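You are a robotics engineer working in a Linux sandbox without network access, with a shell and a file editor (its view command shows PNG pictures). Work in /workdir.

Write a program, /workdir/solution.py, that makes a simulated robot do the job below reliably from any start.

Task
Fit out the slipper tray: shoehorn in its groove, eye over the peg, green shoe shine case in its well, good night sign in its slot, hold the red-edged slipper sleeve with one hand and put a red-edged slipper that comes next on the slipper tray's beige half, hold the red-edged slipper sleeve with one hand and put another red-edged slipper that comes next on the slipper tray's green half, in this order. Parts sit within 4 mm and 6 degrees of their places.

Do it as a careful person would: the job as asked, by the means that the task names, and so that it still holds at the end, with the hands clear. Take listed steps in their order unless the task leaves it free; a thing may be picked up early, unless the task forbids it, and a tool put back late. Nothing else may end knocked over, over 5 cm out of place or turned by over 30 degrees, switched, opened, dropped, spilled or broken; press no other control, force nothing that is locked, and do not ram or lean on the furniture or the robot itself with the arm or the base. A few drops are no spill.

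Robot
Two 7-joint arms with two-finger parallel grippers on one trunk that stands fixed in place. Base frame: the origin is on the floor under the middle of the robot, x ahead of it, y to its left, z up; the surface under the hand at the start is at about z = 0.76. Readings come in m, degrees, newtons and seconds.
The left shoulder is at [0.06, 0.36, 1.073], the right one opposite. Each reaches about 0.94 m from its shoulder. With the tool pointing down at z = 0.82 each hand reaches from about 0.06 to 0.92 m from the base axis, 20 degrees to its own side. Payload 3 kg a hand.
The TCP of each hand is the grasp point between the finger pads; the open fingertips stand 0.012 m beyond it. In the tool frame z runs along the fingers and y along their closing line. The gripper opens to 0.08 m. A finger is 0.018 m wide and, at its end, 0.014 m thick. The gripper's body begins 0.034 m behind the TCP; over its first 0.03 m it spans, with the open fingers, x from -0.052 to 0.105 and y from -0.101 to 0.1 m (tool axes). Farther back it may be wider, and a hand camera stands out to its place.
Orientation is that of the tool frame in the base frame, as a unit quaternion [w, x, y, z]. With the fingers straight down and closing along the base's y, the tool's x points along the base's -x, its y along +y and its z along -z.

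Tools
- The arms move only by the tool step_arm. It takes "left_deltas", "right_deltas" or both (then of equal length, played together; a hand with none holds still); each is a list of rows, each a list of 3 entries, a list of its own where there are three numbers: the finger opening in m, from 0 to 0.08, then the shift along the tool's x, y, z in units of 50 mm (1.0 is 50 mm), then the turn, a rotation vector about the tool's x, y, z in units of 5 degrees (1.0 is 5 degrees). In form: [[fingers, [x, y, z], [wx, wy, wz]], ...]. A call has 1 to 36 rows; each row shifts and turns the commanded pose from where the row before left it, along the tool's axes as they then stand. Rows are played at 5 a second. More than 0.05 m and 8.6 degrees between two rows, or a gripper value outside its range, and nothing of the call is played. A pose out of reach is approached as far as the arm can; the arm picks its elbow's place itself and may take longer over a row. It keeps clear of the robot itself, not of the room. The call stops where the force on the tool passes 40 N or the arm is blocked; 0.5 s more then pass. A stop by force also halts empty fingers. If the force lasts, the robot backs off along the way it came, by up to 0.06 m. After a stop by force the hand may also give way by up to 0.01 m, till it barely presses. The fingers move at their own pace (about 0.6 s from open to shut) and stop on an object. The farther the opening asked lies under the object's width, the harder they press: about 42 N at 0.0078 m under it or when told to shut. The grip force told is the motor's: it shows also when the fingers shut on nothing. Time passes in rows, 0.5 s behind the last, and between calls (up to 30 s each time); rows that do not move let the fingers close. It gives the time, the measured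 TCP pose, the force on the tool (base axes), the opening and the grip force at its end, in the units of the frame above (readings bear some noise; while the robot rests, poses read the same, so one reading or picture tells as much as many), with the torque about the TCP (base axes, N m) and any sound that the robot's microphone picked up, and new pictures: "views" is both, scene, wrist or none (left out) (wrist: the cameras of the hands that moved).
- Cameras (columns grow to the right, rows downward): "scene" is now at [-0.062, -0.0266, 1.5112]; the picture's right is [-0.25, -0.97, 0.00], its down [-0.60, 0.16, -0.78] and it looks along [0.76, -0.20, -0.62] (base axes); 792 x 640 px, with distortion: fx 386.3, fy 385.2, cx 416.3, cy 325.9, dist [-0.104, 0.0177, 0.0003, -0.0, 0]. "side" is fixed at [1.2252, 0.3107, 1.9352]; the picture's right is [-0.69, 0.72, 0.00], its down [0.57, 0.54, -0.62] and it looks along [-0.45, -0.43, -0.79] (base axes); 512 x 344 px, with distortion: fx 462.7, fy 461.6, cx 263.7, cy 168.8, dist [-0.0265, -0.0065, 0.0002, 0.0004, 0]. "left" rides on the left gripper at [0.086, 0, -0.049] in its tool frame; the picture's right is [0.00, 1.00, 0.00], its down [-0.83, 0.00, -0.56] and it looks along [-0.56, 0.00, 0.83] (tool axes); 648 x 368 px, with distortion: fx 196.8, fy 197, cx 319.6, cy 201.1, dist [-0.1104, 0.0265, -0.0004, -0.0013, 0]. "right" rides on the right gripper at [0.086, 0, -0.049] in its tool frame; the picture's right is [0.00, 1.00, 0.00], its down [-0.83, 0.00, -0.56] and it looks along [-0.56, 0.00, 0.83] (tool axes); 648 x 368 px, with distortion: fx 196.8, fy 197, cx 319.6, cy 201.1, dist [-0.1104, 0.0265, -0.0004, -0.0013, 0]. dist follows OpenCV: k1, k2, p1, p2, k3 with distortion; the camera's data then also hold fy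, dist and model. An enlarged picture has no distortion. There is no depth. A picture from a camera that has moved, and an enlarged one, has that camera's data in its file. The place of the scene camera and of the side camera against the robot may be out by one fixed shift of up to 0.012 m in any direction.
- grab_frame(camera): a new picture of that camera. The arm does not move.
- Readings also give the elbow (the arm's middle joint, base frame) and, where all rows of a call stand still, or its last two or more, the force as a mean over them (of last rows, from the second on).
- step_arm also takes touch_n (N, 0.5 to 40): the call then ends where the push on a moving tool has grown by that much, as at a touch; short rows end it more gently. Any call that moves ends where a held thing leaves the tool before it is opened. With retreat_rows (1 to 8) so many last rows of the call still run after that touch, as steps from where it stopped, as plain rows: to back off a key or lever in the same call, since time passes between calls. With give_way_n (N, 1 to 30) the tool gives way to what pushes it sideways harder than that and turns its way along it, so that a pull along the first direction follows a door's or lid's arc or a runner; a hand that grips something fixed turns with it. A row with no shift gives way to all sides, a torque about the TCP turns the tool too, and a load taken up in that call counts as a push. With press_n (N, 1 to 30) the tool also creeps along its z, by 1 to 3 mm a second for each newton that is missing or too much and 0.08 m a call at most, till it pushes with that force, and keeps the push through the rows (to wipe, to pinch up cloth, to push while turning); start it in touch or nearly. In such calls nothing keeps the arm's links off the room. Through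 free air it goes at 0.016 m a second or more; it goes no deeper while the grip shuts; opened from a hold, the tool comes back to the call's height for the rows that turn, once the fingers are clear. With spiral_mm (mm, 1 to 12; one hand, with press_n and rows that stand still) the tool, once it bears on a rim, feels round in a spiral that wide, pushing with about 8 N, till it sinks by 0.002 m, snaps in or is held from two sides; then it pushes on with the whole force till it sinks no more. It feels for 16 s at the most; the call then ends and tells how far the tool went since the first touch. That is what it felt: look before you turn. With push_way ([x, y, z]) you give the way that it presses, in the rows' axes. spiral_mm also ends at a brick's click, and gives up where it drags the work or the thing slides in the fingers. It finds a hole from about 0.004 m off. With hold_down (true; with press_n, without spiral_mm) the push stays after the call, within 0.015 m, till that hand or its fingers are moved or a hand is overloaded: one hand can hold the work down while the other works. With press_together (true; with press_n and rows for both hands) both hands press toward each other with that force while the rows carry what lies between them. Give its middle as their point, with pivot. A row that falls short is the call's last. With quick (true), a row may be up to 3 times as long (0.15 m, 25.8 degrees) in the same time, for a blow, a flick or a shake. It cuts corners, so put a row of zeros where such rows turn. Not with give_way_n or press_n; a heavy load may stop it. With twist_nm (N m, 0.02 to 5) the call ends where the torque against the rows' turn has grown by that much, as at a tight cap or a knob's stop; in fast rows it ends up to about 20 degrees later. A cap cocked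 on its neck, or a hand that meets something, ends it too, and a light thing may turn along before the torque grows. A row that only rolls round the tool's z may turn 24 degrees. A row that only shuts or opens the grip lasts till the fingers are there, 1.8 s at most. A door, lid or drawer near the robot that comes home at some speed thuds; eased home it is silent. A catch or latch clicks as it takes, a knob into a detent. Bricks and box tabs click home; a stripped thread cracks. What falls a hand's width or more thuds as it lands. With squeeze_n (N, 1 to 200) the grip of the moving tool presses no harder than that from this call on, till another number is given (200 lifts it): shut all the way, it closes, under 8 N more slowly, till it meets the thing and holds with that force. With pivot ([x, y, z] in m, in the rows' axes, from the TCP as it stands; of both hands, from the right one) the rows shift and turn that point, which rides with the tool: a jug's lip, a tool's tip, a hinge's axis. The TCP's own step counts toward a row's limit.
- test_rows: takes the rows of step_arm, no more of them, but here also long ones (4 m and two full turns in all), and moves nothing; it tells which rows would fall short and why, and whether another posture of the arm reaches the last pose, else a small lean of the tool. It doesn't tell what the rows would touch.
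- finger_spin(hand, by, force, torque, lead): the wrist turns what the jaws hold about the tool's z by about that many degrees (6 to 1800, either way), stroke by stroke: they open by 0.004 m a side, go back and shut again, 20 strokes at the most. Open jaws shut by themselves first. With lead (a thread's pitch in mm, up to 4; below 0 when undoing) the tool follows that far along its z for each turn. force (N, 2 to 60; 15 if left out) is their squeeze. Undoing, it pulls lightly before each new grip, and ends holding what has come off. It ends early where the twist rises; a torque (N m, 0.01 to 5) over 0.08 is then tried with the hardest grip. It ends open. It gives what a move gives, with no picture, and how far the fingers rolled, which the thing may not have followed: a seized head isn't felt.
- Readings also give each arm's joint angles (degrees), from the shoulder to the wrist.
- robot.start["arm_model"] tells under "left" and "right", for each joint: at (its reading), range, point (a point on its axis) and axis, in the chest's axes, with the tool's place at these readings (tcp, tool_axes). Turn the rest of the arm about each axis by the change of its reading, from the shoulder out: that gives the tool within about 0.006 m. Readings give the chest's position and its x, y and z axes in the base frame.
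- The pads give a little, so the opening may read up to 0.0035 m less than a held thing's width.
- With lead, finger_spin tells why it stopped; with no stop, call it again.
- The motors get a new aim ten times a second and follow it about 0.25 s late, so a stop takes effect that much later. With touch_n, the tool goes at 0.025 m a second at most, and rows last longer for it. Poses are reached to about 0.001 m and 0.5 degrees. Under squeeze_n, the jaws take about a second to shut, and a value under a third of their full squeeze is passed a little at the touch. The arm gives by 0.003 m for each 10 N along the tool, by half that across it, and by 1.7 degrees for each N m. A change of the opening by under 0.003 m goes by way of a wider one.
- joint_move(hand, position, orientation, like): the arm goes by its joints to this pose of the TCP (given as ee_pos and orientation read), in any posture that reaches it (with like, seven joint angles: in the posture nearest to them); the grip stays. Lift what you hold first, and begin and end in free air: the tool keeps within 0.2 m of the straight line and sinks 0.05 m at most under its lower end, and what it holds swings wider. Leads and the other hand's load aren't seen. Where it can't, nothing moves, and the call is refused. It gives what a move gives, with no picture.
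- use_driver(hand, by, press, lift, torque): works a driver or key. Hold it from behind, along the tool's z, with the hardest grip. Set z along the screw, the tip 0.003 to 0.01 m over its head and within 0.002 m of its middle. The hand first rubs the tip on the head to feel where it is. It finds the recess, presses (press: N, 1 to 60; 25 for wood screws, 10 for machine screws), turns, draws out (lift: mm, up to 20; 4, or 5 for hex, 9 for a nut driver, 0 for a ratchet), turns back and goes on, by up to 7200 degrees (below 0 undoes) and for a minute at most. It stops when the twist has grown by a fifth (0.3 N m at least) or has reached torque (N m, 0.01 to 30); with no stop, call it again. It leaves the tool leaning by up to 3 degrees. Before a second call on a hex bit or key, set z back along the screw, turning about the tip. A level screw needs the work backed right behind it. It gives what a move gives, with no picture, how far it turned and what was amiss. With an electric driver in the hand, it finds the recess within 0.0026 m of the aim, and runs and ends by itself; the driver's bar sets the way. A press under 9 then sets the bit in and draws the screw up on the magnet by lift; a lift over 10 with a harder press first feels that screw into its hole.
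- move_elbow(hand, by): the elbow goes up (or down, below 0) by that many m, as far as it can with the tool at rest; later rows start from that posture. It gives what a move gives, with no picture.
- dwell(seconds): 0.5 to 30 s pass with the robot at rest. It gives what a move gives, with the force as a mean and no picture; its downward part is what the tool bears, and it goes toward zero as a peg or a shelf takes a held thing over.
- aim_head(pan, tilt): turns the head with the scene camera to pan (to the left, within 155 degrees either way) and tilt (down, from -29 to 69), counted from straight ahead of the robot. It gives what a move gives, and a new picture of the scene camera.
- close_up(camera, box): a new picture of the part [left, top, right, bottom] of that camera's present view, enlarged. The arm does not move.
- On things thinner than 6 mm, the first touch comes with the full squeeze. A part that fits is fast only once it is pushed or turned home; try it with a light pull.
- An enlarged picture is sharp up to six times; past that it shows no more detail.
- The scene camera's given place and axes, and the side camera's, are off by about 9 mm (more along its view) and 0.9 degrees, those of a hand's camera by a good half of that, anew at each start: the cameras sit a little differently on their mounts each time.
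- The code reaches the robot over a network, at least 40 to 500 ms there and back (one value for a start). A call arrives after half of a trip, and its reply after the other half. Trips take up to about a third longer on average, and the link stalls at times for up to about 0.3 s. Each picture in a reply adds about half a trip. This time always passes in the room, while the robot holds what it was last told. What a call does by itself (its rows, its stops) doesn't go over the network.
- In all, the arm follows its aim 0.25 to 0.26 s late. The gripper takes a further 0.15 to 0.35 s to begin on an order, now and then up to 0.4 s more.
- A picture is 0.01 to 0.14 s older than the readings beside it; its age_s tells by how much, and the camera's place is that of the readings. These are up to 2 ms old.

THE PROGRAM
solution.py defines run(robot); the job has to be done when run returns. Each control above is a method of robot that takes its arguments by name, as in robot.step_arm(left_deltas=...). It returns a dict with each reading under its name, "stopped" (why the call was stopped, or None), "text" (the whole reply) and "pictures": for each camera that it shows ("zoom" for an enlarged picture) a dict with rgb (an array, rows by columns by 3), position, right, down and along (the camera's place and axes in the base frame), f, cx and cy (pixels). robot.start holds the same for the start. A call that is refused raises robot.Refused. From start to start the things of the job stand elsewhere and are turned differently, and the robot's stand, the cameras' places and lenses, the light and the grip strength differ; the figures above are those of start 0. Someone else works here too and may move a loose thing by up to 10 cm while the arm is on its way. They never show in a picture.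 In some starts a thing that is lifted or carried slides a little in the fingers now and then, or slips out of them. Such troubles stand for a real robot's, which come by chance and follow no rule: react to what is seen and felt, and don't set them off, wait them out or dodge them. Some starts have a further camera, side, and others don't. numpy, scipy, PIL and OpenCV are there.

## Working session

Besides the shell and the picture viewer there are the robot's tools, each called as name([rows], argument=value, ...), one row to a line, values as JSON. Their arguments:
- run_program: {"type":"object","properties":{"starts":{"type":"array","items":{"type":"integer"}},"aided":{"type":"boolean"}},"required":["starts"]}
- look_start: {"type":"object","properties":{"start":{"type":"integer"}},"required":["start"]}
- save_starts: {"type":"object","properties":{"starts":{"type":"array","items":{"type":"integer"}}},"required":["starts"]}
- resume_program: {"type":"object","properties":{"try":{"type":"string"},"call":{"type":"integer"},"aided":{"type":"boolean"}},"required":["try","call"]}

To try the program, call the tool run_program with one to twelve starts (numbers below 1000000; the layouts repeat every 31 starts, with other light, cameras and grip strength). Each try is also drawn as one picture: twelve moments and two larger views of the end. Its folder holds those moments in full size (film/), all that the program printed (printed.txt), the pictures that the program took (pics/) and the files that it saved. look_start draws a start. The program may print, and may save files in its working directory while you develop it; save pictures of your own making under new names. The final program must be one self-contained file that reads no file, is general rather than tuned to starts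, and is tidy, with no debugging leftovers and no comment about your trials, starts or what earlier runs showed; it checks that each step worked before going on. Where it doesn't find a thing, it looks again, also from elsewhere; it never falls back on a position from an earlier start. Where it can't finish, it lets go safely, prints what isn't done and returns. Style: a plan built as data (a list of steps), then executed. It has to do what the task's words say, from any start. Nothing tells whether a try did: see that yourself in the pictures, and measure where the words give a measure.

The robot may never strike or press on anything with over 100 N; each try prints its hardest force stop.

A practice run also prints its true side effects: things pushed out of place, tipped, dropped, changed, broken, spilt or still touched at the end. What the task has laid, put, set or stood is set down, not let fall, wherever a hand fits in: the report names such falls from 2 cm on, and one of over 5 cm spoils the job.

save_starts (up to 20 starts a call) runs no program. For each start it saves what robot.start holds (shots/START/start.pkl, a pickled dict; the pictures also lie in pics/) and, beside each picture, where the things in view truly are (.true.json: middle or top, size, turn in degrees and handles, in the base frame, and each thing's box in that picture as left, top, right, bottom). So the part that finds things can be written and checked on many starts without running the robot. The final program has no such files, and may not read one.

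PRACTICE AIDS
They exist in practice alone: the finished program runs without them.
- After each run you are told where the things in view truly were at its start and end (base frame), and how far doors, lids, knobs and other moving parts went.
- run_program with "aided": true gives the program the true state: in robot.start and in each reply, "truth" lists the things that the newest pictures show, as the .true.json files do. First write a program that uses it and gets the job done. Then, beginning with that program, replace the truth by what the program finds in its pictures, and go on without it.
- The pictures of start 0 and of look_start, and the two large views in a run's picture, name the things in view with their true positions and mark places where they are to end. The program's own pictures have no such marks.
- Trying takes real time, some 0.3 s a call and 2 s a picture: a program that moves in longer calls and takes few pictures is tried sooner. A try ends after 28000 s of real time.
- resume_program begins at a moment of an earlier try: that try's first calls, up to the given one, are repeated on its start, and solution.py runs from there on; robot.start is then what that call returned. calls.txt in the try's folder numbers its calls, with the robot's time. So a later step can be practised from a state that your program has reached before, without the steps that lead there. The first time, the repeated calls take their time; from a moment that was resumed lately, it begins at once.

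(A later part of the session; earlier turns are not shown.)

run_program(starts=[67,78,80,83,68,100,101,102,103,104], aided=true)

```text
start 67: the program ran to its end; ended at 322 s after 216 calls; force stops 0; side effects: none; picture: runs/040_start67/film.png
truly, at the start (base frame, m): shoehorn middle [0.469, 0.039, 0.768], turned 1.0 degrees; shoe shine case middle [0.536, 0.024, 0.773], turned 4.0 degrees; good night sign middle [0.648, 0.0, 0.792], turned -88.0 degrees; red-edged slipper middle [0.59, 0.246, 0.773]; red-edged slipper sleeve middle [0.59, 0.224, 0.769]; slipper tray's beige half top [0.89, -0.174, 0.765], turned -90.0 degrees; red-edged slipper middle [0.59, 0.245, 0.764]; slipper tray's green half top [0.759, -0.174, 0.765], turned -90.0 degrees; sign holder middle [0.648, 0.0, 0.767], turned -88.0 degrees; coaster middle [0.76, 0.295, 0.763], turned -90.0 degrees; coaster middle [0.76, 0.42, 0.763], turned -90.0 degrees; slipper tray middle [0.834, -0.15, 0.775], turned -90.0 degrees; sponge middle [0.755, 0.13, 0.776]
truly, at the end (base frame, m): shoehorn middle [0.828, 0.004, 0.78], turned -91.0 degrees; shoe shine case middle [0.695, 0.006, 0.785], turned 90.0 degrees; good night sign middle [0.931, -0.175, 0.792], turned -90.0 degrees; red-edged slipper middle [0.852, -0.173, 0.769]; red-edged slipper sleeve middle [0.59, 0.236, 0.771]; slipper tray's beige half top [0.852, -0.174, 0.765], turned -90.0 degrees; red-edged slipper middle [0.719, -0.171, 0.769]; slipper tray's green half top [0.721, -0.173, 0.765], turned -90.0 degrees; coaster middle [0.76, 0.295, 0.763], turned -90.0 degrees; coaster middle [0.76, 0.42, 0.763], turned -90.0 degrees; slipper sleeve middle [0.774, -0.509, 0.769]; grey-edged slipper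 middle [0.776, -0.53, 0.776]; grey-edged slipper middle [0.774, -0.531, 0.764]; sponge middle [0.755, 0.13, 0.776]; slipper tray middle [0.796, -0.15, 0.775], turned -90.0 degrees
65s the held thing left the tool; the commanded pose is now the measured one
103s the held thing left the tool; the commanded pose is now the measured one
309s The slipper tray is fitted out.
clock 321.9

start 78: the program ran to its end; ended at 308 s after 174 calls; force stops 0; side effects: none; picture: runs/040_start78/film.png
truly, at the start (base frame, m): shoehorn middle [0.525, -0.149, 0.768], turned -58.0 degrees; shoe shine case middle [0.64, -0.145, 0.773], turned -4.0 degrees; good night sign middle [0.647, 0.009, 0.792], turned -103.0 degrees; red-edged slipper middle [0.59, 0.245, 0.764]; red-edged slipper sleeve middle [0.59, 0.224, 0.769]; slipper tray's beige half top [0.89, -0.174, 0.765], turned -90.0 degrees; red-edged slipper middle [0.59, 0.246, 0.773]; slipper tray's green half top [0.759, -0.174, 0.765], turned -90.0 degrees; coaster middle [0.76, 0.295, 0.763], turned -90.0 degrees; sign holder middle [0.647, 0.009, 0.767], turned -103.0 degrees; sponge middle [0.755, 0.13, 0.776]; slipper tray middle [0.834, -0.15, 0.775], turned -90.0 degrees; coaster middle [0.76, 0.42, 0.763], turned -90.0 degrees
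truly, at the end (base frame, m): shoehorn middle [0.83, 0.004, 0.78], turned -90.0 degrees; shoe shine case middle [0.697, 0.005, 0.785], turned -91.0 degrees; good night sign middle [0.931, -0.175, 0.792], turned -91.0 degrees; red-edged slipper middle [0.853, -0.173, 0.769]; red-edged slipper sleeve middle [0.594, 0.236, 0.772]; slipper tray's beige half top [0.853, -0.174, 0.765], turned -90.0 degrees; red-edged slipper middle [0.721, -0.172, 0.769]; slipper tray's green half top [0.722, -0.173, 0.765], turned -90.0 degrees; coaster middle [0.76, 0.295, 0.763], turned -90.0 degrees; coaster middle [0.76, 0.42, 0.763], turned -90.0 degrees; slipper sleeve middle [0.774, -0.509, 0.769]; grey-edged slipper middle [0.776, -0.53, 0.776]; grey-edged slipper middle [0.774, -0.531, 0.764]; sponge middle [0.755, 0.13, 0.776]; slipper tray middle [0.797, -0.149, 0.775], turned -90.0 degrees
293s The slipper tray is fitted out.
clock 307.5

start 80: the program ran to its end; ended at 300 s after 157 calls; force stops 0; side effects: none; picture: runs/040_start80/film.png
truly, at the start (base frame, m): shoehorn middle [0.556, -0.119, 0.768], turned -171.0 degrees; shoe shine case middle [0.601, -0.33, 0.773], turned 72.0 degrees; good night sign middle [0.638, -0.186, 0.792], turned -106.0 degrees; red-edged slipper middle [0.59, 0.145, 0.764]; red-edged slipper sleeve middle [0.59, 0.124, 0.769]; slipper tray's beige half top [0.89, -0.274, 0.765], turned -90.0 degrees; red-edged slipper middle [0.59, 0.146, 0.773]; slipper tray's green half top [0.759, -0.274, 0.765], turned -90.0 degrees; sign holder middle [0.638, -0.186, 0.767], turned -106.0 degrees; coaster middle [0.76, 0.195, 0.763], turned -90.0 degrees; sponge middle [0.755, 0.03, 0.776]; coaster middle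 [0.76, 0.32, 0.763], turned -90.0 degrees; slipper tray middle [0.834, -0.25, 0.775], turned -90.0 degrees
truly, at the end (base frame, m): shoehorn middle [0.836, -0.096, 0.78], turned -91.0 degrees; shoe shine case middle [0.703, -0.096, 0.785], turned 89.0 degrees; good night sign middle [0.936, -0.277, 0.792], turned -91.0 degrees; red-edged slipper middle [0.859, -0.274, 0.769]; red-edged slipper sleeve middle [0.597, 0.134, 0.773]; slipper tray's beige half top [0.858, -0.276, 0.765], turned -91.0 degrees; red-edged slipper middle [0.726, -0.274, 0.769]; slipper tray's green half top [0.727, -0.274, 0.765], turned -91.0 degrees; sign holder middle [0.634, -0.186, 0.767], turned -101.0 degrees; coaster middle [0.76, 0.195, 0.763], turned -90.0 degrees; coaster middle [0.76, 0.32, 0.763], turned -90.0 degrees; slipper tray middle [0.802, -0.251, 0.775], turned -91.0 degrees; sponge middle [0.755, 0.03, 0.776]; slipper sleeve middle [0.774, -0.609, 0.769]; grey-edged slipper middle [0.776, -0.63, 0.776]
285s The slipper tray is fitted out.
clock 299.4

start 83: the program ran to its end; ended at 307 s after 190 calls; force stops 0; side effects: none; picture: runs/040_start83/film.png
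truly, at the start (base frame, m): shoehorn middle [0.501, -0.11, 0.768], turned 145.0 degrees; shoe shine case middle [0.634, -0.23, 0.773], turned 163.0 degrees; good night sign middle [0.628, -0.13, 0.792], turned -75.0 degrees; red-edged slipper middle [0.59, 0.146, 0.773]; red-edged slipper sleeve middle [0.59, 0.124, 0.769]; slipper tray's beige half top [0.89, -0.274, 0.765], turned -90.0 degrees; red-edged slipper middle [0.59, 0.145, 0.764]; slipper tray's green half top [0.759, -0.274, 0.765], turned -90.0 degrees; sign holder middle [0.628, -0.13, 0.767], turned -75.0 degrees; coaster middle [0.76, 0.195, 0.763], turned -90.0 degrees; sponge middle [0.755, 0.03, 0.776]; coaster middle [0.76, 0.32, 0.763], turned -90.0 degrees
truly, at the end (base frame, m): shoehorn middle [0.837, -0.096, 0.78], turned -91.0 degrees; shoe shine case middle [0.701, -0.093, 0.785], turned 89.0 degrees; good night sign middle [0.937, -0.274, 0.792], turned -91.0 degrees; red-edged slipper middle [0.858, -0.271, 0.769]; red-edged slipper sleeve middle [0.592, 0.138, 0.773]; slipper tray's beige half top [0.858, -0.273, 0.765], turned -91.0 degrees; red-edged slipper middle [0.724, -0.27, 0.769]; slipper tray's green half top [0.727, -0.271, 0.765], turned -91.0 degrees; sign holder middle [0.628, -0.131, 0.767], turned -76.0 degrees; coaster middle [0.76, 0.195, 0.763], turned -90.0 degrees; coaster middle [0.76, 0.32, 0.763], turned -90.0 degrees; slipper tray middle [0.802, -0.248, 0.775], turned -91.0 degrees; sponge middle [0.755, 0.03, 0.776]; slipper sleeve middle [0.774, -0.609, 0.769]; grey-edged slipper middle [0.776, -0.63, 0.776]
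260s the slipper for the green half does not lie right
294s The slipper tray is fitted out.
clock 307.3

start 68: the program ran to its end; ended at 326 s after 206 calls; force stops 0; side effects: none; picture: runs/040_start68/film.png
truly, at the start (base frame, m): shoehorn middle [0.528, -0.052, 0.768], turned -12.0 degrees; shoe shine case middle [0.626, -0.118, 0.773], turned -101.0 degrees; good night sign middle [0.655, -0.009, 0.792], turned -90.0 degrees; red-edged slipper middle [0.59, 0.246, 0.773]; red-edged slipper sleeve middle [0.59, 0.224, 0.769]; slipper tray's beige half top [0.89, -0.174, 0.765], turned -90.0 degrees; red-edged slipper middle [0.59, 0.245, 0.764]; slipper tray's green half top [0.759, -0.174, 0.765], turned -90.0 degrees; coaster middle [0.76, 0.295, 0.763], turned -90.0 degrees; sponge middle [0.755, 0.13, 0.776]; coaster middle [0.76, 0.42, 0.763], turned -90.0 degrees; sign holder middle [0.655, -0.009, 0.767], turned -90.0 degrees; slipper tray middle [0.834, -0.15, 0.775], turned -90.0 degrees; slipper sleeve middle [0.774, -0.509, 0.769]
truly, at the end (base frame, m): shoehorn middle [0.829, 0.002, 0.78], turned -91.0 degrees; shoe shine case middle [0.695, 0.005, 0.785], turned -90.0 degrees; good night sign middle [0.93, -0.176, 0.792], turned -91.0 degrees; red-edged slipper middle [0.851, -0.171, 0.769]; red-edged slipper sleeve middle [0.59, 0.236, 0.773]; slipper tray's beige half top [0.852, -0.175, 0.765], turned -91.0 degrees; red-edged slipper middle [0.72, -0.174, 0.769]; slipper tray's green half top [0.721, -0.174, 0.765], turned -91.0 degrees; coaster middle [0.76, 0.295, 0.763], turned -90.0 degrees; coaster middle [0.76, 0.42, 0.763], turned -90.0 degrees; slipper sleeve middle [0.774, -0.509, 0.769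]; grey-edged slipper middle [0.776, -0.53, 0.776]; grey-edged slipper middle [0.774, -0.531, 0.764]; sponge middle [0.755, 0.13, 0.776]; slipper tray middle [0.796, -0.151, 0.775], turned -91.0 degrees; sign holder middle [0.635, -0.01, 0.767], turned -91.0 degrees
76s the held thing left the tool; the commanded pose is now the measured one
91s the held thing left the tool; the commanded pose is now the measured one
312s The slipper tray is fitted out.
clock 325.7

start 100: the program ran to its end; ended at 379 s after 229 calls; force stops 1, the hardest at 40 N; side effects: none; picture: runs/040_start100/film.png
truly, at the start (base frame, m): shoehorn middle [0.522, -0.074, 0.768], turned -7.0 degrees; shoe shine case middle [0.625, -0.093, 0.773], turned 157.0 degrees; good night sign middle [0.635, 0.021, 0.792], turned -87.0 degrees; red-edged slipper middle [0.59, 0.246, 0.773]; red-edged slipper sleeve middle [0.59, 0.224, 0.769]; slipper tray's beige half top [0.89, -0.174, 0.765], turned -90.0 degrees; red-edged slipper middle [0.59, 0.245, 0.764]; slipper tray's green half top [0.759, -0.174, 0.765], turned -90.0 degrees; sign holder middle [0.635, 0.021, 0.767], turned -87.0 degrees; sponge middle [0.755, 0.13, 0.776]; slipper tray middle [0.834, -0.15, 0.775], turned -90.0 degrees; coaster middle [0.76, 0.295, 0.763], turned -90.0 degrees
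truly, at the end (base frame, m): shoehorn middle [0.827, 0.004, 0.78], turned -91.0 degrees; shoe shine case middle [0.694, 0.007, 0.785], turned 87.0 degrees; good night sign middle [0.926, -0.177, 0.792], turned -91.0 degrees; red-edged slipper middle [0.846, -0.173, 0.769]; red-edged slipper sleeve middle [0.591, 0.235, 0.769]; slipper tray's beige half top [0.848, -0.175, 0.765], turned -91.0 degrees; red-edged slipper middle [0.718, -0.171, 0.769]; slipper tray's green half top [0.717, -0.172, 0.765], turned -91.0 degrees; coaster middle [0.76, 0.295, 0.763], turned -90.0 degrees; coaster middle [0.76, 0.42, 0.763], turned -90.0 degrees; slipper sleeve middle [0.774, -0.509, 0.769]; grey-edged slipper middle [0.776, -0.53, 0.776]; grey-edged slipper middle [0.774, -0.531, 0.764]; sponge middle [0.755, 0.13, 0.776]; slipper tray middle [0.792, -0.149, 0.775], turned -91.0 degrees
58s the held thing left the tool; the commanded pose is now the measured one
238s the force on the tool passed its limit at 40 N (the readings are from after the stop); the
366s The slipper tray is fitted out.
clock 379.2

start 101: the program ran to its end; ended at 285 s after 186 calls; force stops 0; side effects: none; picture: runs/040_start101/film.png
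truly, at the start (base frame, m): shoehorn middle [0.526, -0.123, 0.768], turned -179.0 degrees; shoe shine case middle [0.615, -0.268, 0.773], turned -137.0 degrees; good night sign middle [0.618, -0.133, 0.792], turned -100.0 degrees; red-edged slipper middle [0.59, 0.146, 0.773]; red-edged slipper sleeve middle [0.59, 0.124, 0.769]; slipper tray's beige half top [0.89, -0.274, 0.765], turned -90.0 degrees; red-edged slipper middle [0.59, 0.145, 0.764]; slipper tray's green half top [0.759, -0.274, 0.765], turned -90.0 degrees; coaster middle [0.76, 0.195, 0.763], turned -90.0 degrees; coaster middle [0.76, 0.32, 0.763], turned -90.0 degrees; sponge middle [0.755, 0.03, 0.776]; sign holder middle [0.618, -0.133, 0.767], turned -100.0 degrees
truly, at the end (base frame, m): shoehorn middle [0.835, -0.096, 0.78], turned -90.0 degrees; shoe shine case middle [0.701, -0.095, 0.785], turned -91.0 degrees; good night sign middle [0.937, -0.273, 0.792], turned -90.0 degrees; red-edged slipper middle [0.855, -0.271, 0.769]; red-edged slipper sleeve middle [0.592, 0.136, 0.774]; slipper tray's beige half top [0.858, -0.274, 0.765], turned -90.0 degrees; red-edged slipper middle [0.725, -0.27, 0.769]; slipper tray's green half top [0.727, -0.273, 0.765], turned -90.0 degrees; sign holder middle [0.618, -0.133, 0.767], turned -100.0 degrees; coaster middle [0.76, 0.195, 0.763], turned -90.0 degrees; coaster middle [0.76, 0.32, 0.763], turned -90.0 degrees; slipper tray middle [0.802, -0.249, 0.775], turned -90.0 degrees; sponge middle [0.755, 0.03, 0.776]; slipper sleeve middle [0.774, -0.609, 0.769]; grey-edged slipper middle [0.776, -0.63, 0.776]
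16s the pictures of the tray do not agree
36s the pictures of the tray do not agree
273s The slipper tray is fitted out.
clock 285.0

start 102: the program ran to its end; ended at 315 s after 194 calls; force stops 0; side effects: none; picture: runs/040_start102/film.png
truly, at the start (base frame, m): shoehorn middle [0.51, -0.294, 0.768], turned 33.0 degrees; shoe shine case middle [0.618, -0.265, 0.773], turned 64.0 degrees; good night sign middle [0.617, -0.157, 0.792], turned -64.0 degrees; red-edged slipper middle [0.59, 0.095, 0.764]; red-edged slipper sleeve middle [0.59, 0.074, 0.769]; slipper tray's beige half top [0.89, -0.324, 0.765], turned -90.0 degrees; red-edged slipper middle [0.59, 0.096, 0.773]; slipper tray's green half top [0.759, -0.324, 0.765], turned -90.0 degrees; sign holder middle [0.617, -0.157, 0.767], turned -64.0 degrees; slipper tray middle [0.834, -0.3, 0.775], turned -90.0 degrees
truly, at the end (base frame, m): shoehorn middle [0.832, -0.144, 0.78], turned -91.0 degrees; shoe shine case middle [0.698, -0.141, 0.785], turned 89.0 degrees; good night sign middle [0.931, -0.322, 0.792], turned -91.0 degrees; red-edged slipper middle [0.852, -0.32, 0.769]; red-edged slipper sleeve middle [0.591, 0.085, 0.769]; slipper tray's beige half top [0.853, -0.321, 0.765], turned -91.0 degrees; red-edged slipper middle [0.72, -0.321, 0.769]; slipper tray's green half top [0.722, -0.319, 0.765], turned -91.0 degrees; sign holder middle [0.617, -0.157, 0.767], turned -64.0 degrees; coaster middle [0.76, 0.145, 0.763], turned -90.0 degrees; coaster middle [0.76, 0.27, 0.763], turned -90.0 degrees; slipper tray middle [0.797, -0.296, 0.775], turned -91.0 degrees; sponge middle [0.755, -0.02, 0.776]
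61s the held thing left the tool; the commanded pose is now the measured one
302s The slipper tray is fitted out.
clock 315.0

start 103: the program ran to its end; ended at 285 s after 166 calls; force stops 0; side effects: none; picture: runs/040_start103/film.png
truly, at the start (base frame, m): shoehorn middle [0.479, -0.107, 0.768], turned 0.0 degrees; shoe shine case middle [0.568, -0.212, 0.773], turned 145.0 degrees; good night sign middle [0.595, -0.11, 0.792], turned -66.0 degrees; red-edged slipper middle [0.59, 0.145, 0.764]; red-edged slipper sleeve middle [0.59, 0.124, 0.769]; slipper tray's beige half top [0.89, -0.274, 0.765], turned -90.0 degrees; red-edged slipper middle [0.59, 0.146, 0.773]; slipper tray's green half top [0.759, -0.274, 0.765], turned -90.0 degrees; sign holder middle [0.595, -0.11, 0.767], turned -66.0 degrees; sponge middle [0.755, 0.03, 0.776]; coaster middle [0.76, 0.195, 0.763], turned -90.0 degrees; slipper tray middle [0.834, -0.25, 0.775], turned -90.0 degrees
truly, at the end (base frame, m): shoehorn middle [0.839, -0.095, 0.78], turned -92.0 degrees; shoe shine case middle [0.706, -0.09, 0.785], turned 88.0 degrees; good night sign middle [0.939, -0.276, 0.792], turned -92.0 degrees; red-edged slipper middle [0.859, -0.273, 0.769]; red-edged slipper sleeve middle [0.588, 0.135, 0.772]; slipper tray's beige half top [0.86, -0.273, 0.765], turned -92.0 degrees; red-edged slipper middle [0.728, -0.269, 0.769]; slipper tray's green half top [0.729, -0.27, 0.765], turned -92.0 degrees; coaster middle [0.76, 0.195, 0.763], turned -90.0 degrees; sign holder middle [0.595, -0.111, 0.767], turned -67.0 degrees; coaster middle [0.76, 0.32, 0.763], turned -90.0 degrees; slipper tray middle [0.804, -0.248, 0.775], turned -92.0 degrees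; sponge middle [0.755, 0.03, 0.776]; slipper sleeve middle [0.774, -0.609, 0.769]; grey-edged slipper middle [0.776, -0.63, 0.776]
272s The slipper tray is fitted out.
clock 285.0

start 104: the program ran to its end; ended at 275 s after 160 calls; force stops 0; side effects: none; picture: runs/040_start104/film.png
truly, at the start (base frame, m): shoehorn middle [0.58, -0.35, 0.768], turned -81.0 degrees; shoe shine case middle [0.515, -0.257, 0.773], turned 81.0 degrees; good night sign middle [0.617, -0.168, 0.792], turned -62.0 degrees; red-edged slipper middle [0.59, 0.095, 0.764]; red-edged slipper sleeve middle [0.59, 0.074, 0.769]; slipper tray's beige half top [0.89, -0.324, 0.765], turned -90.0 degrees; red-edged slipper middle [0.59, 0.096, 0.773]; slipper tray's green half top [0.759, -0.324, 0.765], turned -90.0 degrees; sign holder middle [0.617, -0.168, 0.767], turned -62.0 degrees; coaster middle [0.76, 0.145, 0.763], turned -90.0 degrees; sponge middle [0.755, -0.02, 0.776]; coaster middle [0.76, 0.27, 0.763], turned -90.0 degrees; slipper tray middle [0.834, -0.3, 0.775], turned -90.0 degrees
truly, at the end (base frame, m): shoehorn middle [0.832, -0.147, 0.78], turned -91.0 degrees; shoe shine case middle [0.698, -0.146, 0.785], turned 89.0 degrees; good night sign middle [0.933, -0.326, 0.792], turned -91.0 degrees; red-edged slipper middle [0.856, -0.325, 0.769]; red-edged slipper sleeve middle [0.585, 0.084, 0.772]; slipper tray's beige half top [0.855, -0.325, 0.765], turned -91.0 degrees; red-edged slipper middle [0.723, -0.323, 0.769]; slipper tray's green half top [0.724, -0.324, 0.765], turned -91.0 degrees; sign holder middle [0.618, -0.167, 0.767], turned -62.0 degrees; coaster middle [0.76, 0.145, 0.763], turned -90.0 degrees;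 coaster middle [0.76, 0.27, 0.763], turned -90.0 degrees; slipper tray middle [0.799, -0.301, 0.775], turned -91.0 degrees; sponge middle [0.755, -0.02, 0.776]
262s The slipper tray is fitted out.
clock 274.6
```

```bash
cd /workdir && grep -n "PRINT" runs/040_start{67,68,100,102,83,101}/log.txt | cut -c1-200; echo; awk '$1>222 && $1<262' runs/040_start100/log.txt | sed -e 's/ q \[[^]]*\]//' -e 's/  */ /g' | cut -c1-210 | head -70
```

```text
runs/040_start67/log.txt:46:  65.4 PRINT put the shoehorn in its groove, eye over the peg: the right arm did not arrive: stopped in row 9 (right hand): the held thing left the tool; the commanded pose
runs/040_start67/log.txt:84: 102.8 PRINT put the shoe shine case in its well: the right arm did not arrive: stopped in row 13 (right hand): the held thing left the tool; the commanded pose is now the 
runs/040_start67/log.txt:392: 309.4 PRINT The slipper tray is fitted out.
runs/040_start68/log.txt:51:  75.5 PRINT put the shoehorn in its groove, eye over the peg: the right arm did not arrive: stopped in row 1 (right hand): the held thing left the tool; the commanded pose
runs/040_start68/log.txt:70:  91.4 PRINT put the shoehorn in its groove, eye over the peg: the right arm did not arrive: stopped in row 14 (right hand): the held thing left the tool; the commanded pos
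runs/040_start68/log.txt:235: 311.8 PRINT The slipper tray is fitted out.
runs/040_start100/log.txt:43:  58.0 PRINT put the shoehorn in its groove, eye over the peg: the right arm did not arrive: stopped in row 3 (right hand): the held thing left the tool; the commanded pos
runs/040_start100/log.txt:233: 237.9 PRINT hold the sleeve and put a slipper on the beige half: the right arm did not arrive: stopped in row 3 (right hand): the force on the tool passed its limit at 4
runs/040_start100/log.txt:327: 365.7 PRINT The slipper tray is fitted out.
runs/040_start102/log.txt:46:  61.1 PRINT put the shoehorn in its groove, eye over the peg: the right arm did not arrive: stopped in row 3 (right hand): the held thing left the tool; the commanded pos
runs/040_start102/log.txt:244: 302.0 PRINT The slipper tray is fitted out.
runs/040_start83/log.txt:187: 259.5 PRINT hold the sleeve and put a slipper on the green half: the slipper for the green half does not lie right
runs/040_start83/log.txt:221: 294.3 PRINT The slipper tray is fitted out.
runs/040_start101/log.txt:11:  16.3 PRINT find the slipper tray: the pictures of the tray do not agree
runs/040_start101/log.txt:21:  36.0 PRINT find the slipper tray: the pictures of the tray do not agree
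runs/040_start101/log.txt:196: 273.0 PRINT The slipper tray is fitted out.

 222.5 #143 press<drag_heel<lay_slipper r 9 [590.6 113.5 781.7 -90.2 30.1 0. ] F [0.4, 0.8, 4.6] w1.7/0.1 g17/0 
 223.8 #144 move<nudge<drag_heel r 3 [591. 102.4 798.6 -90.4 30. -0.1] F [0.0, -0.5, -0.1] w1.7/0.1 g17/0 
 225.2 #145 move<travel<find_heel r 4 [592. 49.9 871.9 -90.4 30. -0.1] F [0.1, 0.2, 0.0] w1.7/0.1 g17/0 
 225.2 fit <genexpr> #147 share 1.00 change [ 2.5 -0.4 0.1 -0. -3.3 0. ] at [589.2 99.6 763.5 2.6 -2.6 89.7]
 225.2 -- find_heel heel [589.2 99.6 763.5 0. 0. 89.7]
 225.2 SLIP heel [589. 99.5 764. ] toe [589.5 343. 799.5] yaw 89.9 mid [0.59, 0.233, 0.782] roll 0
 225.2 SLIP heel [589. 170. 764.] toe [589.5 413. 803. ] yaw 89.9 mid [0.589, 0.303, 0.783] roll 0
 225.2 SLEEVE [0.591, 0.302, 0.803] [[657, 156, 782], [653, 449, 837], [528, 450, 837], [523, 157, 778]]
 225.2 redness [56. 44. 65. 43. 62. 44.]
 225.2 -- is_bare True heel [589.2 99.6 763.5 0. 0. 89.7]
 231.6 #148 move<travel<pinch_heel r 24 [589.6 92.4 823.9 89.6 0.3 -0. ] F [0.0, 0.1, 0.6] w1.7/80.0 g16/0 
 231.6 fit pinch_heel #150 share 1.00 change [ 0.2 -0. -2.4 -0. -7.4 0. ] at [589.3 99.8 761. 5.7 -5.8 89.6]
 233.4 #151 move<pinch_heel<g r 3 [589.5 92. 782.8 89.6 0.3 -0. ] F [0.1, 0.3, 0.2] w1.7/80.0 g17/0 
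 234.3 #152 move<nudge<trim r 1 [589.4 93.8 783. 89.6 0.3 -0. ] F [-0.2, -0.7, -0.1] w1.7/80.0 g17/0 
 236.6 #153 feel<pinch_heel<g r 8 [589.2 94.4 772.2 89.6 0.2 -0. ] F [-0.3, 0.2, 1.7] w1.7/80.0 g16/0 
 237.9 #154 move<pinch_heel<g r 3 [589.5 96. 772.4 89.7 0.3 -0. ] F [0.5, -0.8, -1.1] w1.7/80.0 g17/0 STOP stopped in row 3 (right hand): the force on the tool passed its limit 
 237.9 PRINT hold the sleeve and put a slipper on the beige half: the right arm did not arrive: stopped in row 3 (right hand): the force on the tool passed its limit at 40 N (the readings are from after the sto
 239.3 #155 move<regroup<carry_out r 4 [590.2 96.5 848.3 89.6 0.3 -0. ] F [0.6, -1.0, 0.3] w1.7/80.0 g18/0 
 244.8 #156 move<travel<find_heel r 24 [589. 49.9 873.8 -90.4 30.3 0.1] F [0.4, 0.4, 0.2] w1.7/0.1 g17/23 
 244.8 fit <genexpr> #158 share 1.00 change [ 2. 0.2 0.1 -0. -3.2 -0. ] at [589. 99.8 763.5 2.5 -2.6 89.7]
 244.8 -- find_heel heel [589. 99.8 763.5 0. 0. 89.7]
 244.8 SLIP heel [589. 99.5 764. ] toe [590. 343. 799.5] yaw 89.8 mid [0.59, 0.233, 0.782] roll 0
 244.8 SLIP heel [589. 170. 764.] toe [589.5 413. 802.5] yaw 89.9 mid [0.589, 0.303, 0.783] roll 0
 244.8 SLEEVE [0.591, 0.302, 0.803] [[657, 156, 783], [654, 449, 837], [528, 451, 837], [523, 157, 778]]
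 244.8 redness [56. 43. 64. 41. 63. 43.]
 244.8 -- is_bare True heel [589. 99.8 763.5 0. 0. 89.7]
 251.2 #159 move<travel<pinch_heel r 24 [589.7 93. 825.6 89.7 0.1 -0.1] F [0.5, -0.6, -0.4] w1.7/80.0 g17/0 
 251.2 fit pinch_heel #161 share 1.00 change [ 0.2 -0.1 -2.5 0.1 -7.4 0. ] at [589.2 99.9 761. 5.8 -5.8 89.6]
 253.0 #162 move<pinch_heel<g r 3 [589.9 93.5 783.8 89.6 0.2 -0. ] F [0.2, -0.8, 0.4] w1.7/80.0 g17/0 
 253.8 #163 move<nudge<trim r 1 [589. 93.2 783.9 89.6 0.2 -0. ] F [0.3, 0.2, -0.5] w1.7/80.0 g17/0 
 254.7 #164 move<nudge<trim r 1 [589. 94.1 782.9 89.6 0.2 -0. ] F [-0.2, 0.0, -0.8] w1.7/80.0 g17/0 
 257.2 #165 feel<pinch_heel<g r 8 [589.4 95.5 772.2 89.6 0.2 -0. ] F [1.1, 0.5, 1.0] w1.7/80.0 g16/0 STOP stopped in row 8 (right hand): the force on the tool changed by as muc 
 258.5 #166 move<pinch_heel<g r 3 [588.5 103.2 772.2 89.6 0.2 -0. ] F [0.7, 0.2, 0.8] w1.7/80.0 g16/0 
 260.6 #167 grip<pinch_heel<g r 4 [588.8 103.6 772.3 90. -0.1 0.1] F [-0.3, 0.5, -0.5] w1.7/70.7 g16/18 
 260.6 -- pinch_heel heel [589.2 99.9 761. 0. 0. 89.7]
 261.8 #168 move<lead<draw_out r 3 [589.1 93.1 788.6 90. 1.1 -0.1] F [0.6, 0.7, 0.2] w1.7/70.7 g17/18 
```

```bash
cd /workdir && for s in 100 102 68; do echo == $s; awk '/== put the shoehorn/{f=1} /== put the shoe shine/{f=0} f' runs/040_start$s/log.txt | sed -e 's/ q \[[^]]*\]//' -e 's/  */ /g' | grep -v "^ *[0-9.]* spot" | cut -c1-170 | tail -n +8 | head -44; done
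```

```text
== 100
 30.6 #20 draw_tray<fit_part<carry_out r 2 [ 758.4 -138.6 853.4 179.9 12.2 -0. ] F [0.8, -0.4, -1.2] w80.0/0.0 g0/32 
 30.6 fit fits #21 share 0.62 change [-3.2 -0.6 -0.1 -0. 0. -0.6] at [ 781.6 -174.1 760. -0. 0. -0.6]
 30.6 fit fits #21 share 0.92 change [ 6.1 -0.7 -0.1 -0. 0. -0.6] at [ 790.9 -174.2 760. -0. 0. -0.7]
 32.3 #22 move<travel<draw_tray r 1 [ 763.9 -140.6 825. 179.4 11.7 -0.1] F [-0.1, 1.1, 0.3] w80.0/0.0 g0/32 
 32.3 fit fits #23 share 0.93 change [-0.1 -0.5 -0.3 -0. 0. -0. ] at [ 790.8 -174.7 759.8 -0. 0. -0.7]
 33.6 #24 move<draw_tray<fit_part r 1 [ 762.2 -141. 784.9 179.4 11.9 0.1] F [0.4, 0.5, 1.2] w80.0/0.0 g0/32 
 35.5 #25 feel<draw_tray<fit_part r 5 [ 761.6 -142.5 778.8 179.4 11.8 0.1] F [-0.2, -0.1, -0.5] w80.0/0.0 g0/32 STOP stopped in row 5 (right hand): the force on the tool 
 36.7 #26 press<draw_tray<fit_part r 3 [ 761.9 -142.4 778.7 179.4 11.9 0.1] F [-4.6, -2.3, 10.3] w80.0/0.0 g0/32 
 37.6 #27 press<draw_tray<fit_part r 1 [ 758. -142.4 778.9 179.3 12.3 -0.1] F [4.2, 0.2, 8.7] w80.0/0.0 g0/32 
 38.6 #28 draw_tray<fit_part<carry_out r 2 [ 757. -140.1 853.3 179.4 11.8 0.1] F [0.2, 0.0, -0.1] w80.0/0.0 g0/32 
 38.6 fit fits #29 share 0.91 change [ 1.8 0.7 -0.2 -0. 0. -0.2] at [ 787.6 -174.1 759.9 -0. 0. -0.9]
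 41.5 #31 move<travel<locate r 5 [634.5 16.7 853.7 183.1 40. -0.1] F [-0.4, -0.2, -0.5] w80.0/79.8 g0/0 
 41.5 fit <genexpr> #33 share 0.78 change [ 2.3 1.2 0.1 0. -0.3 -0.2] at [635.5 21.4 765.1 0. -0.3 2.9]
 51.0 #35 move<travel<locate r 36 [520.3 -65.1 830.4 -96.9 25.2 -0. ] F [0.2, -0.1, 0.7] w80.0/36.2 g0/0 
 51.0 fit <genexpr> #37 share 1.00 change [-0.7 -0.9 0. -0. 0. 0. ] at [529.7 -10.6 760.1 -0. 0. 83.3]
 52.4 #38 move<pick<fit_part r 1 [521.7 -66.2 795.2 -96.9 25.2 -0. ] F [-0.5, 0.0, 0.5] w80.0/36.2 g0/0 
 53.9 #39 feel<pick<fit_part r 4 [523. -65.3 779.4 -96.8 25.2 -0. ] F [0.3, -0.8, -0.1] w80.0/36.2 g0/0 
 55.6 #40 grip<pick<fit_part r 2 [522.9 -65.4 779.3 -96.9 25.2 -0. ] F [0.0, 0.2, 0.0] w80.0/21.1 g0/32 
 56.9 #41 move<nudge<pick r 3 [522.7 -65. 794.9 -96.9 25.2 -0. ] F [0.0, -0.4, 0.4] w80.0/21.8 g0/0 
 58.0 #42 move<travel<insert r 36 [524.5 -64.1 833.2 -95.7 25.4 0.2] F [0.1, -0.4, -0.1] w80.0/0.0 g0/16 STOP stopped in row 3 (right hand): the held thing left the tool;
 58.0 PRINT put the shoehorn in its groove, eye over the peg: the right arm did not arrive: stopped in row 3 (right hand): the held thing left the tool; the commanded pos
 59.1 #43 move<regroup<carry_out r 1 [524. -63. 850. -95.8 25.4 0.2] F [0.2, -0.5, 0.1] w80.0/0.0 g0/16 
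 64.6 #44 move<travel<rummage r 24 [722.5 -43.9 852. 89.8 25.3 -0. ] F [-1.0, 1.2, -0.2] w80.0/0.0 g0/16 
 64.6 fit rummage #45 share 0.00 change [-3.2 3.1 1.7 0.3 -1.6 2.9] at [549.9 -16. 761.8 0.3 -1.6 2.9]
 64.6 fit rummage #45 share 0.00 change [ -4.9 0.4 -7.3 -19.3 -4.8 -3.2] at [634.2 -13.1 752.8 -19.1 -5.6 1.8]
 64.6 fit rummage #45 share 0.00 change [-4.5 3.6 -0. 1.3 1.3 11.9] at [ 867.9 57.7 760.1 2. -1.8 -163.1]
 64.6 fit rummage #45 share 0.00 change [ 6.8 -2.5 -0.3 1.6 -0.8 -0.1] at [880.1 56.3 759.8 0.6 -1.9 -95.1]
 64.6 fit rummage #45 share 0.00 change [-0.6 6. 0.3 -0. -0.9 7.2] at [621.2 93.8 760.4 0.7 -0.7 102.2]
 64.6 fit rummage #45 share 0.00 change [-3.2 -0.9 -1.9 -2.9 1.4 -1. ] at [751.9 -19.6 778.1 -2.9 1.6 -6. ]
 64.6 fit rummage #45 share 0.57 change [-11.5 -2.4 -9.2 -5.8 -2.2 5.8] at [ 865.6 62.7 750.9 -5.3 5.7 -129.1]
 64.6 fit rummage #45 share 0.00 change [-0. 0. 0. 0. 0. -0.] at [695.1 92.9 760.1 0. 0. 60. ]
 67.2 #46 move<travel<rummage r 6 [ 718. -218.8 852.8 90. 24.9 0.2] F [0.4, -0.9, -0.2] w80.0/0.0 g0/16 
 67.2 fit rummage #47 share 0.00 change [-0. 0. 0. 0. 0. -0.] at [ 650.4 -158. 760.1 0. 0. -70. ]
 67.2 fit rummage #47 share 0.00 change [0. 0. 0. 0. 0. 0.] at [ 886.4 -418. 760.1 0. 0. 175. ]
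 67.2 fit rummage #47 share 0.00 change [0. 0. 0. 0. 0. 0.] at [616.4 -82. 760.1 -0. -0. -90. ]
 67.2 fit rummage #47 share 0.00 change [-3.7 1.7 -0.2 1. -0.6 -4. ] at [ 626.5 -127.6 765.4 1.1 1.1 141. ]
 67.2 fit rummage #47 share 0.00 change [-0.7 -0. -0. -0. -0. 0. ] at [ 797.7 -418.1 760.1 -0. -0. 5. ]
 67.2 fit rummage #47 share 0.00 change [ 0. 0. 0. 0. 0. -0.] at [ 890.4 -418. 760.1 0. 0. 5. ]
 67.2 fit rummage #47 share 0.00 change [-0. 0. 0. 0. 0. 0.] at [ 680.4 -418. 760.1 0. 0. 175. ]
 67.2 fit rummage #47 share 0.00 change [-0. -4.3 -0.2 0.1 0. -0.2] at [ 732. -205.5 765.4 0.1 0. -35.2]
 69.6 #48 move<travel<rummage r 5 [753.5 -83.9 851.4 90. 24.9 0.2] F [1.0, 0.9, 0.6] w80.0/0.0 g0/17 
 69.6 fit rummage #49 share 0.00 change [0. 0. 0. 0. 0. 0.] at [891.1 56.9 760.1 0. 0. 180. ]
 69.6 fit rummage #49 share 0.00 change [-0.1 0. -0. 0.3 -0. -0.8] at [1015. 52.9 760.1 0.3 -0. -5.8]
 69.6 fit rummage #49 share 0.00 change [ 0. 0. 0. 0. 0. -0.] at [ 971.1 54.9 760.1 -0. -0. -175. ]
== 102
 32.9 #20 draw_tray<fit_part<carry_out r 2 [ 757.3 -292.2 852.8 180. 12.1 -0.1] F [-0.5, 0.6, -1.0] w79.8/0.0 g0/18 
 32.9 fit fits #21 share 0.57 change [-2. 0.9 -0.1 -0. 0. 0. ] at [ 784. -323. 759.5 -0. 0. -0.1]
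 32.9 fit fits #21 share 0.56 change [-3.9 0.9 -0.1 -0. 0. 0. ] at [ 782.2 -323.1 759.5 -0. 0. -0.1]
 32.9 fit fits #21 share 0.94 change [-0.4 -0.9 -0.1 -0. 0. -0. ] at [ 799.6 -322.9 759.4 -0. 0. -0.1]
 34.8 #22 move<travel<draw_tray r 1 [ 770.6 -287.2 825.4 180. 12. -0.2] F [-0.7, -0.1, 0.9] w79.8/0.0 g0/18 
 34.8 fit fits #23 share 0.94 change [-0.1 0. -0.3 -0.1 0. 0. ] at [ 799.5 -322.9 759.3 -0.1 0. -0.1]
 36.0 #24 move<draw_tray<fit_part r 1 [ 769.8 -289.8 785.4 179.7 11.9 0.2] F [-0.5, -0.9, -0.1] w79.8/0.0 g0/18 
 38.0 #25 feel<draw_tray<fit_part r 5 [ 772.1 -290.4 778.7 179.8 11.9 0.1] F [-0.1, 0.5, 0.8] w79.8/0.0 g0/18 STOP stopped in row 5 (right hand): the force on the tool ch
 39.3 #26 press<draw_tray<fit_part r 3 [ 772.1 -290.4 778.7 179.8 11.9 0.1] F [-6.0, -1.3, 11.2] w79.8/0.0 g0/18 
 40.4 #27 press<draw_tray<fit_part r 2 [ 759.4 -289.6 778.7 179.7 12.4 0.1] F [4.6, 0.5, 8.0] w79.8/0.0 g0/18 
 41.5 #28 draw_tray<fit_part<carry_out r 2 [ 759.3 -289.2 852. 179.8 11.9 0.2] F [-0.8, -0.6, -0.2] w79.8/0.0 g0/18 
 41.5 fit fits #29 share 0.93 change [ 1.3 0.7 -0.2 -0.1 0. -0.1] at [ 786.7 -322.1 759.4 -0.1 0. -0.2]
 44.1 #31 move<travel<locate r 5 [ 613.1 -156.8 857.7 205.6 40.3 0.1] F [-0.2, -0.2, -1.0] w79.8/79.5 g0/0 
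 44.1 fit <genexpr> #33 share 0.82 change [ 2.1 -1.1 0.2 -0. -0.3 0.1] at [ 617.7 -156.9 764.6 0.1 -0.3 25.9]
 51.7 #35 move<travel<locate r 29 [ 617.9 -266.5 832.3 -26.7 12.1 -0.1] F [0.5, 0.6, 0.2] w79.8/47.5 g0/0 
 51.7 fit <genexpr> #37 share 0.81 change [ 1.5 -0.3 -0. -0. 0. 0.6] at [ 617.4 -265. 759.5 -0. 0. -26.2]
 54.2 #39 move<travel<locate r 5 [ 498.9 -277.8 827.8 -57.3 24.8 0. ] F [0.3, -0.6, -0.6] w79.8/35.8 g0/0 
 54.2 fit <genexpr> #41 share 0.99 change [-0.4 0.3 0. -0. 0. -0.1] at [ 475.8 -240.7 759.6 -0. 0. 122.6]
 55.8 #42 move<pick<fit_part r 1 [ 499.6 -277.5 793.6 -57. 24.9 -0.1] F [-0.2, 0.0, -0.1] w79.8/35.8 g0/0 
 57.2 #43 feel<pick<fit_part r 4 [ 498.3 -277.1 778. -57.1 24.9 -0.2] F [-0.7, -0.4, -1.3] w79.8/35.8 g0/0 
 58.7 #44 grip<pick<fit_part r 2 [ 498.3 -277.1 777.8 -57.1 24.9 -0.2] F [0.1, -0.3, 0.5] w79.8/21.3 g0/26 
 60.0 #45 move<nudge<pick r 3 [ 497.8 -275.7 793.5 -57.1 24.9 -0.2] F [-0.2, 0.5, -0.1] w79.8/14.5 g0/0 
 61.1 #46 move<travel<insert r 32 [ 499.3 -275. 815.6 -57. 24.8 0.1] F [0.4, 1.3, -0.1] w79.8/0.0 g0/20 STOP stopped in row 3 (right hand): the held thing left the tool; 
 61.1 PRINT put the shoehorn in its groove, eye over the peg: the right arm did not arrive: stopped in row 3 (right hand): the held thing left the tool; the commanded pos
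 62.2 #47 move<regroup<carry_out r 2 [ 499.5 -276.4 849.1 -57.2 24.7 0. ] F [0.5, -0.4, -0.2] w79.8/0.0 g0/20 
 66.6 #48 move<travel<rummage r 19 [ 720.2 -191.2 851.6 90. 25.1 -0.1] F [0.3, -0.1, 0.1] w79.8/0.0 g0/20 
 66.6 fit rummage #49 share 0.00 change [-0.2 1.2 -0.1 -0. 0.9 6.2] at [ 550.9 -348.7 759.5 -0. 0.9 6.2]
 66.6 fit rummage #49 share 0.55 change [ 0.7 3.7 0.4 4. 12.2 7.9] at [587.3 -74.5 760. -9.3 12.3 117.4]
 66.6 fit rummage #49 share 0.00 change [-10.2 -1.6 -2.1 2.3 -1.4 -3.5] at [ 660.6 -223.9 757.5 1.4 -2.5 -63.5]
 66.6 fit rummage #49 share 0.00 change [ 3.5 2.5 -1.1 1.7 -0.3 -1.6] at [ 632.6 -345.4 758.5 1.7 -0.3 -1.6]
 66.6 fit rummage #49 share 0.00 change [ 8.4 3.2 0.3 2.4 -1.1 0.1] at [889.5 -94.6 759.9 0.9 -2.8 -94.9]
 66.6 fit rummage #49 share 0.00 change [-1.3 -9.8 -0.5 0.2 0.9 -5.9] at [ 740.3 -163.7 764.5 0. 1. 9.1]
 66.6 fit rummage #49 share 0.35 change [-2. -2.5 -6.2 3.8 -3.7 5.2] at [ 620.6 -241.9 753.4 0.1 -5.8 -84.7]
 66.6 fit rummage #49 share 0.00 change [ 3.3 3.4 1.6 -3.6 -1.2 1.1] at [ 866. -83.6 761.1 -2. 5.4 -173.8]
 70.0 #50 move<travel<rummage r 6 [ 721.4 -369.8 854.4 89.9 25.1 -0.1] F [0.0, 1.1, 0.0] w79.8/0.0 g0/20 
 70.0 fit rummage #51 share 0.00 change [ 5.6 9.8 1.5 -2.1 0.9 7.6] at [ 556.1 -347.1 761. -2.1 0.9 7.6]
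 70.0 fit rummage #51 share 0.00 change [-2. -1.8 -0.2 0.5 -0.8 3.4] at [ 626.3 -366.5 759.3 0.5 -0.8 -1.6]
 70.0 fit rummage #51 share 0.00 change [-16.7 0.5 0. -1.5 -1.5 4.9] at [ 601.1 -319.5 759.6 -1.2 -1.8 29.9]
 70.0 fit rummage #51 share 0.00 change [ 2.9 -3.7 -0.8 1.3 -0.8 -6.5] at [ 614.8 -419.5 758.7 1. -1.2 -41.5]
 70.0 fit rummage #51 share 0.23 change [ 0.3 1.3 3.1 -3.1 2. -0.2] at [ 575.8 -460.7 762.7 -1.5 3.7 -70.2]
 70.0 fit rummage #51 share 0.60 change [ -3.7 -8. 8.6 2.4 -8. -10.2] at [ 597.6 -268.1 768.1 6.2 -5.9 49.7]
 70.0 fit rummage #51 share 0.00 change [ 8.3 -2.6 -3.4 2.9 -5.6 -1.9] at [ 555.8 -373.8 756.1 1.1 -6.3 -36.8]
 70.0 fit rummage #51 share 0.00 change [ 0. 0. 0. 0. 0. -0.] at [ 656.5 -306.9 759.6 0. 0. -70. ]
 73.5 #52 move<travel<rummage r 6 [ 804.3 -202.4 850.6 89.9 25.1 -0.1] F [0.6, -0.4, 0.3] w79.8/0.0 g0/21 
== 68
 31.2 #20 draw_tray<fit_part<carry_out r 2 [ 757. -140.6 852. 180. 11.9 -0.2] F [-0.2, 0.1, -0.1] w79.8/0.0 g0/13 
 31.2 fit fits #21 share 0.91 change [ 0.3 -0.1 -0. -0. 0. -0.8] at [ 785.3 -174.4 759.9 -0. 0. -0.9]
 34.4 #23 move<travel<locate r 5 [631.8 -9.2 853.8 180.1 40. 0.1] F [1.0, 0.9, 0.1] w79.8/79.7 g0/0 
 34.4 fit <genexpr> #25 share 0.40 change [ 4. 0.7 -0. 0. -8.7 3.7] at [635.2 -8.4 764.6 0. -8.7 3.8]
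 34.4 fit <genexpr> #25 share 0.47 change [ 4.5 1.1 0. 0. -6.8 -0.9] at [640.5 -8. 765.3 0. -11.8 -0.9]
 34.4 fit <genexpr> #25 share 0.40 change [ 5.7 0.3 0.1 0. -10. 3. ] at [632.1 -8.8 764.4 0.1 -5. 3. ]
 34.4 fit <genexpr> #25 share 0.46 change [ 1.7 1.4 0. 0. -4. -0.9] at [642.5 -7.6 765.9 0.1 -14. -0.9]
 34.4 fit <genexpr> #25 share 0.84 change [ 14.8 -1. 0.3 0. -22. -1. ] at [636.3 -10.1 763.3 -0.1 -12. -1. ]
 40.4 #27 move<travel<locate r 13 [ 616.8 -116.6 835.8 78.5 12.3 -0. ] F [0.1, -0.2, -0.3] w79.8/73.6 g0/0 
 40.4 fit <genexpr> #29 share 0.89 change [ 3.3 -0.3 0. 0. -0. 3.7] at [ 619.4 -118.4 759.9 0. -0. -7.6]
 40.4 #30 test right hand would fall short: row 23, 24, 25, 26 (row 23: the arm is stretched; short by 0.02 m and 16.0 degrees; another posture of the arm reaches the las
 47.7 #32 move<travel<locate r 24 [ 530.5 -44.7 829.8 -102. 0.1 8.1] F [0.5, 0.7, 0.2] w79.8/35.6 g0/0 
 47.7 fit <genexpr> #34 share 0.99 change [-0.7 -0.4 0. -0. -0. -0.1] at [541.2 10.2 759.9 -0. -0. 78. ]
 49.7 #35 move<pick<fit_part r 1 [ 529.8 -44.2 795.2 -102. 0.1 8.1] F [1.0, 0.7, 0.5] w79.8/35.6 g0/0 
 51.5 #36 feel<pick<fit_part r 5 [ 529.5 -44.7 778.7 -102. 0.1 8.2] F [0.0, -0.2, 0.2] w79.8/35.6 g0/0 
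 53.0 #37 grip<pick<fit_part r 2 [ 529.4 -44.7 779.2 -102. 0.1 8.2] F [0.4, -0.4, 1.7] w79.8/22.0 g0/22 
 54.4 #38 move<nudge<pick r 3 [ 529.6 -44. 794.7 -102. 0.1 8.2] F [0.1, -0.3, 0.1] w79.8/21.6 g0/21 
 60.5 #39 move<travel<lay_down r 26 [ 721.8 -186.6 795.9 88.5 0. 8.2] F [-0.2, 0.6, -0.6] w79.8/21.6 g0/21 
 62.9 #40 feel<lay_down<fit_part r 7 [ 722.3 -186.9 784.9 89. 0.2 8.2] F [0.6, 0.2, 1.7] w79.8/21.6 g0/21 STOP stopped in row 7 (right hand): the force on the tool change
 64.6 #41 grip<let_go<lay_down r 2 [ 722.3 -186.9 784.9 89. 0.2 8.2] F [0.4, 0.2, -0.3] w79.8/30.6 g0/0 
 65.9 #42 move<nudge<let_go r 3 [ 721.6 -186.7 824.5 89. 0.2 8.2] F [1.3, 0.5, -0.2] w79.8/30.6 g0/0 
 68.0 #44 move<travel<locate r 5 [ 718.9 -188.5 835.6 89.1 25.1 0.2] F [0.0, -0.3, 0.3] w79.8/35.7 g0/0 
 68.0 fit <genexpr> #46 share 0.98 change [-0.2 1.3 -0.1 -0. -0. 0.1] at [ 719.9 -242.8 765.9 -0. -0. -91. ]
 70.0 #47 move<pick<fit_part r 1 [ 719.7 -189.4 799.6 89.2 25. 0.3] F [-0.3, 0.5, 0.8] w79.8/35.7 g0/0 
 71.6 #48 feel<pick<fit_part r 4 [ 720.2 -189.6 785.2 89.2 25. 0.3] F [0.3, 0.2, -0.5] w79.8/35.7 g0/0 
 73.2 #49 grip<pick<fit_part r 2 [ 720.2 -189.5 785.2 89.2 25. 0.3] F [0.3, 0.0, -0.1] w79.8/21.3 g0/21 
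 74.6 #50 move<nudge<pick r 3 [ 721. -189.3 801. 89.1 25. 0.1] F [0.5, -1.0, 0.8] w79.8/0.0 g0/17 
 75.5 #51 move<travel<insert r 15 [ 721.2 -189.2 801.8 89.1 25. 0.1] F [-0.1, -0.2, 1.2] w79.8/0.0 g0/17 STOP stopped in row 1 (right hand): the held thing left the tool;
 75.5 PRINT put the shoehorn in its groove, eye over the peg: the right arm did not arrive: stopped in row 1 (right hand): the held thing left the tool; the commanded pos
 77.0 #52 move<regroup<carry_out r 3 [ 721.1 -190.3 849.3 89.2 25. 0.3] F [-0.1, -0.1, -0.4] w79.8/0.0 g0/17 
 78.2 #53 move<travel<rummage r 2 [ 717.8 -218.3 852.8 90.2 25.1 0.3] F [-0.1, 0.8, -0.5] w79.8/0.0 g0/16 
 78.2 fit rummage #54 share 1.00 change [-1.6 0.1 -1.4 0. 0.4 -1.7] at [ 720.3 -242.8 764. 0.4 0.3 -91.7]
 78.2 fit rummage #54 share 0.00 change [ 0. 0. 0. 0. 0. -0.] at [ 776.2 -134.4 765.4 0. 0. 60. ]
 78.2 fit rummage #54 share 0.00 change [-0. 0. 0. 0. 0. -0.] at [ 664.2 -132.4 765.4 0. 0. 120. ]
 78.2 fit rummage #54 share 0.15 change [10.7 20.8 -2. -0.6 1.4 13.3] at [ 712.1 -319.6 763.4 0.9 1.4 -96.7]
 78.2 fit rummage #54 share 0.14 change [-2.7 -6.7 -1. 0.6 -0.5 -0.7] at [ 741. -310.2 764.4 0.2 -0.8 -70.7]
 78.2 fit rummage #54 share 0.00 change [ 0.1 -1.4 -0.7 0.1 -1. -1.7] at [ 721.6 -196.3 764.7 0.8 -0.7 88.3]
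 78.2 fit rummage #54 share 0.00 change [-2.6 5.4 -1.6 -0.2 -0.2 28.1] at [ 720.2 -242.8 763.7 -0.3 0.1 -91.9]
 78.2 fit rummage #54 share 1.00 change [ -0.9 -6.2 -1.4 0.4 0.6 -31.7] at [ 720.3 -242.7 764. 0.7 0.4 -91.7]
 78.2 fit rummage #56 share 1.00 change [-0. -0.3 0.5 -1.1 0.2 -0. ] at [ 720. -242.8 764.4 -0.3 1.4 -91.7]
 81.6 #58 move<travel<locate r 1 [ 721.2 -189.1 835.1 88.9 24.3 1.1] F [-1.0, -0.1, -0.2] w79.8/36.3 g0/0 
 81.6 fit <genexpr> #60 share 0.98 change [ 0. -0.1 -0.1 -0. -0. 0.1] at [ 720.2 -243. 765.3 -0. -0. -91.7]
 83.4 #61 move<pick<fit_part r 1 [ 721.8 -188.4 800.1 88.2 25. -0.2] F [-0.5, -0.3, -0.7] w79.8/36.3 g0/0 
 85.1 #62 feel<pick<fit_part r 4 [ 721.7 -188.6 784.2 88.3 25.1 -0.1] F [0.4, 0.1, 0.8] w79.8/36.3 g0/0 
```

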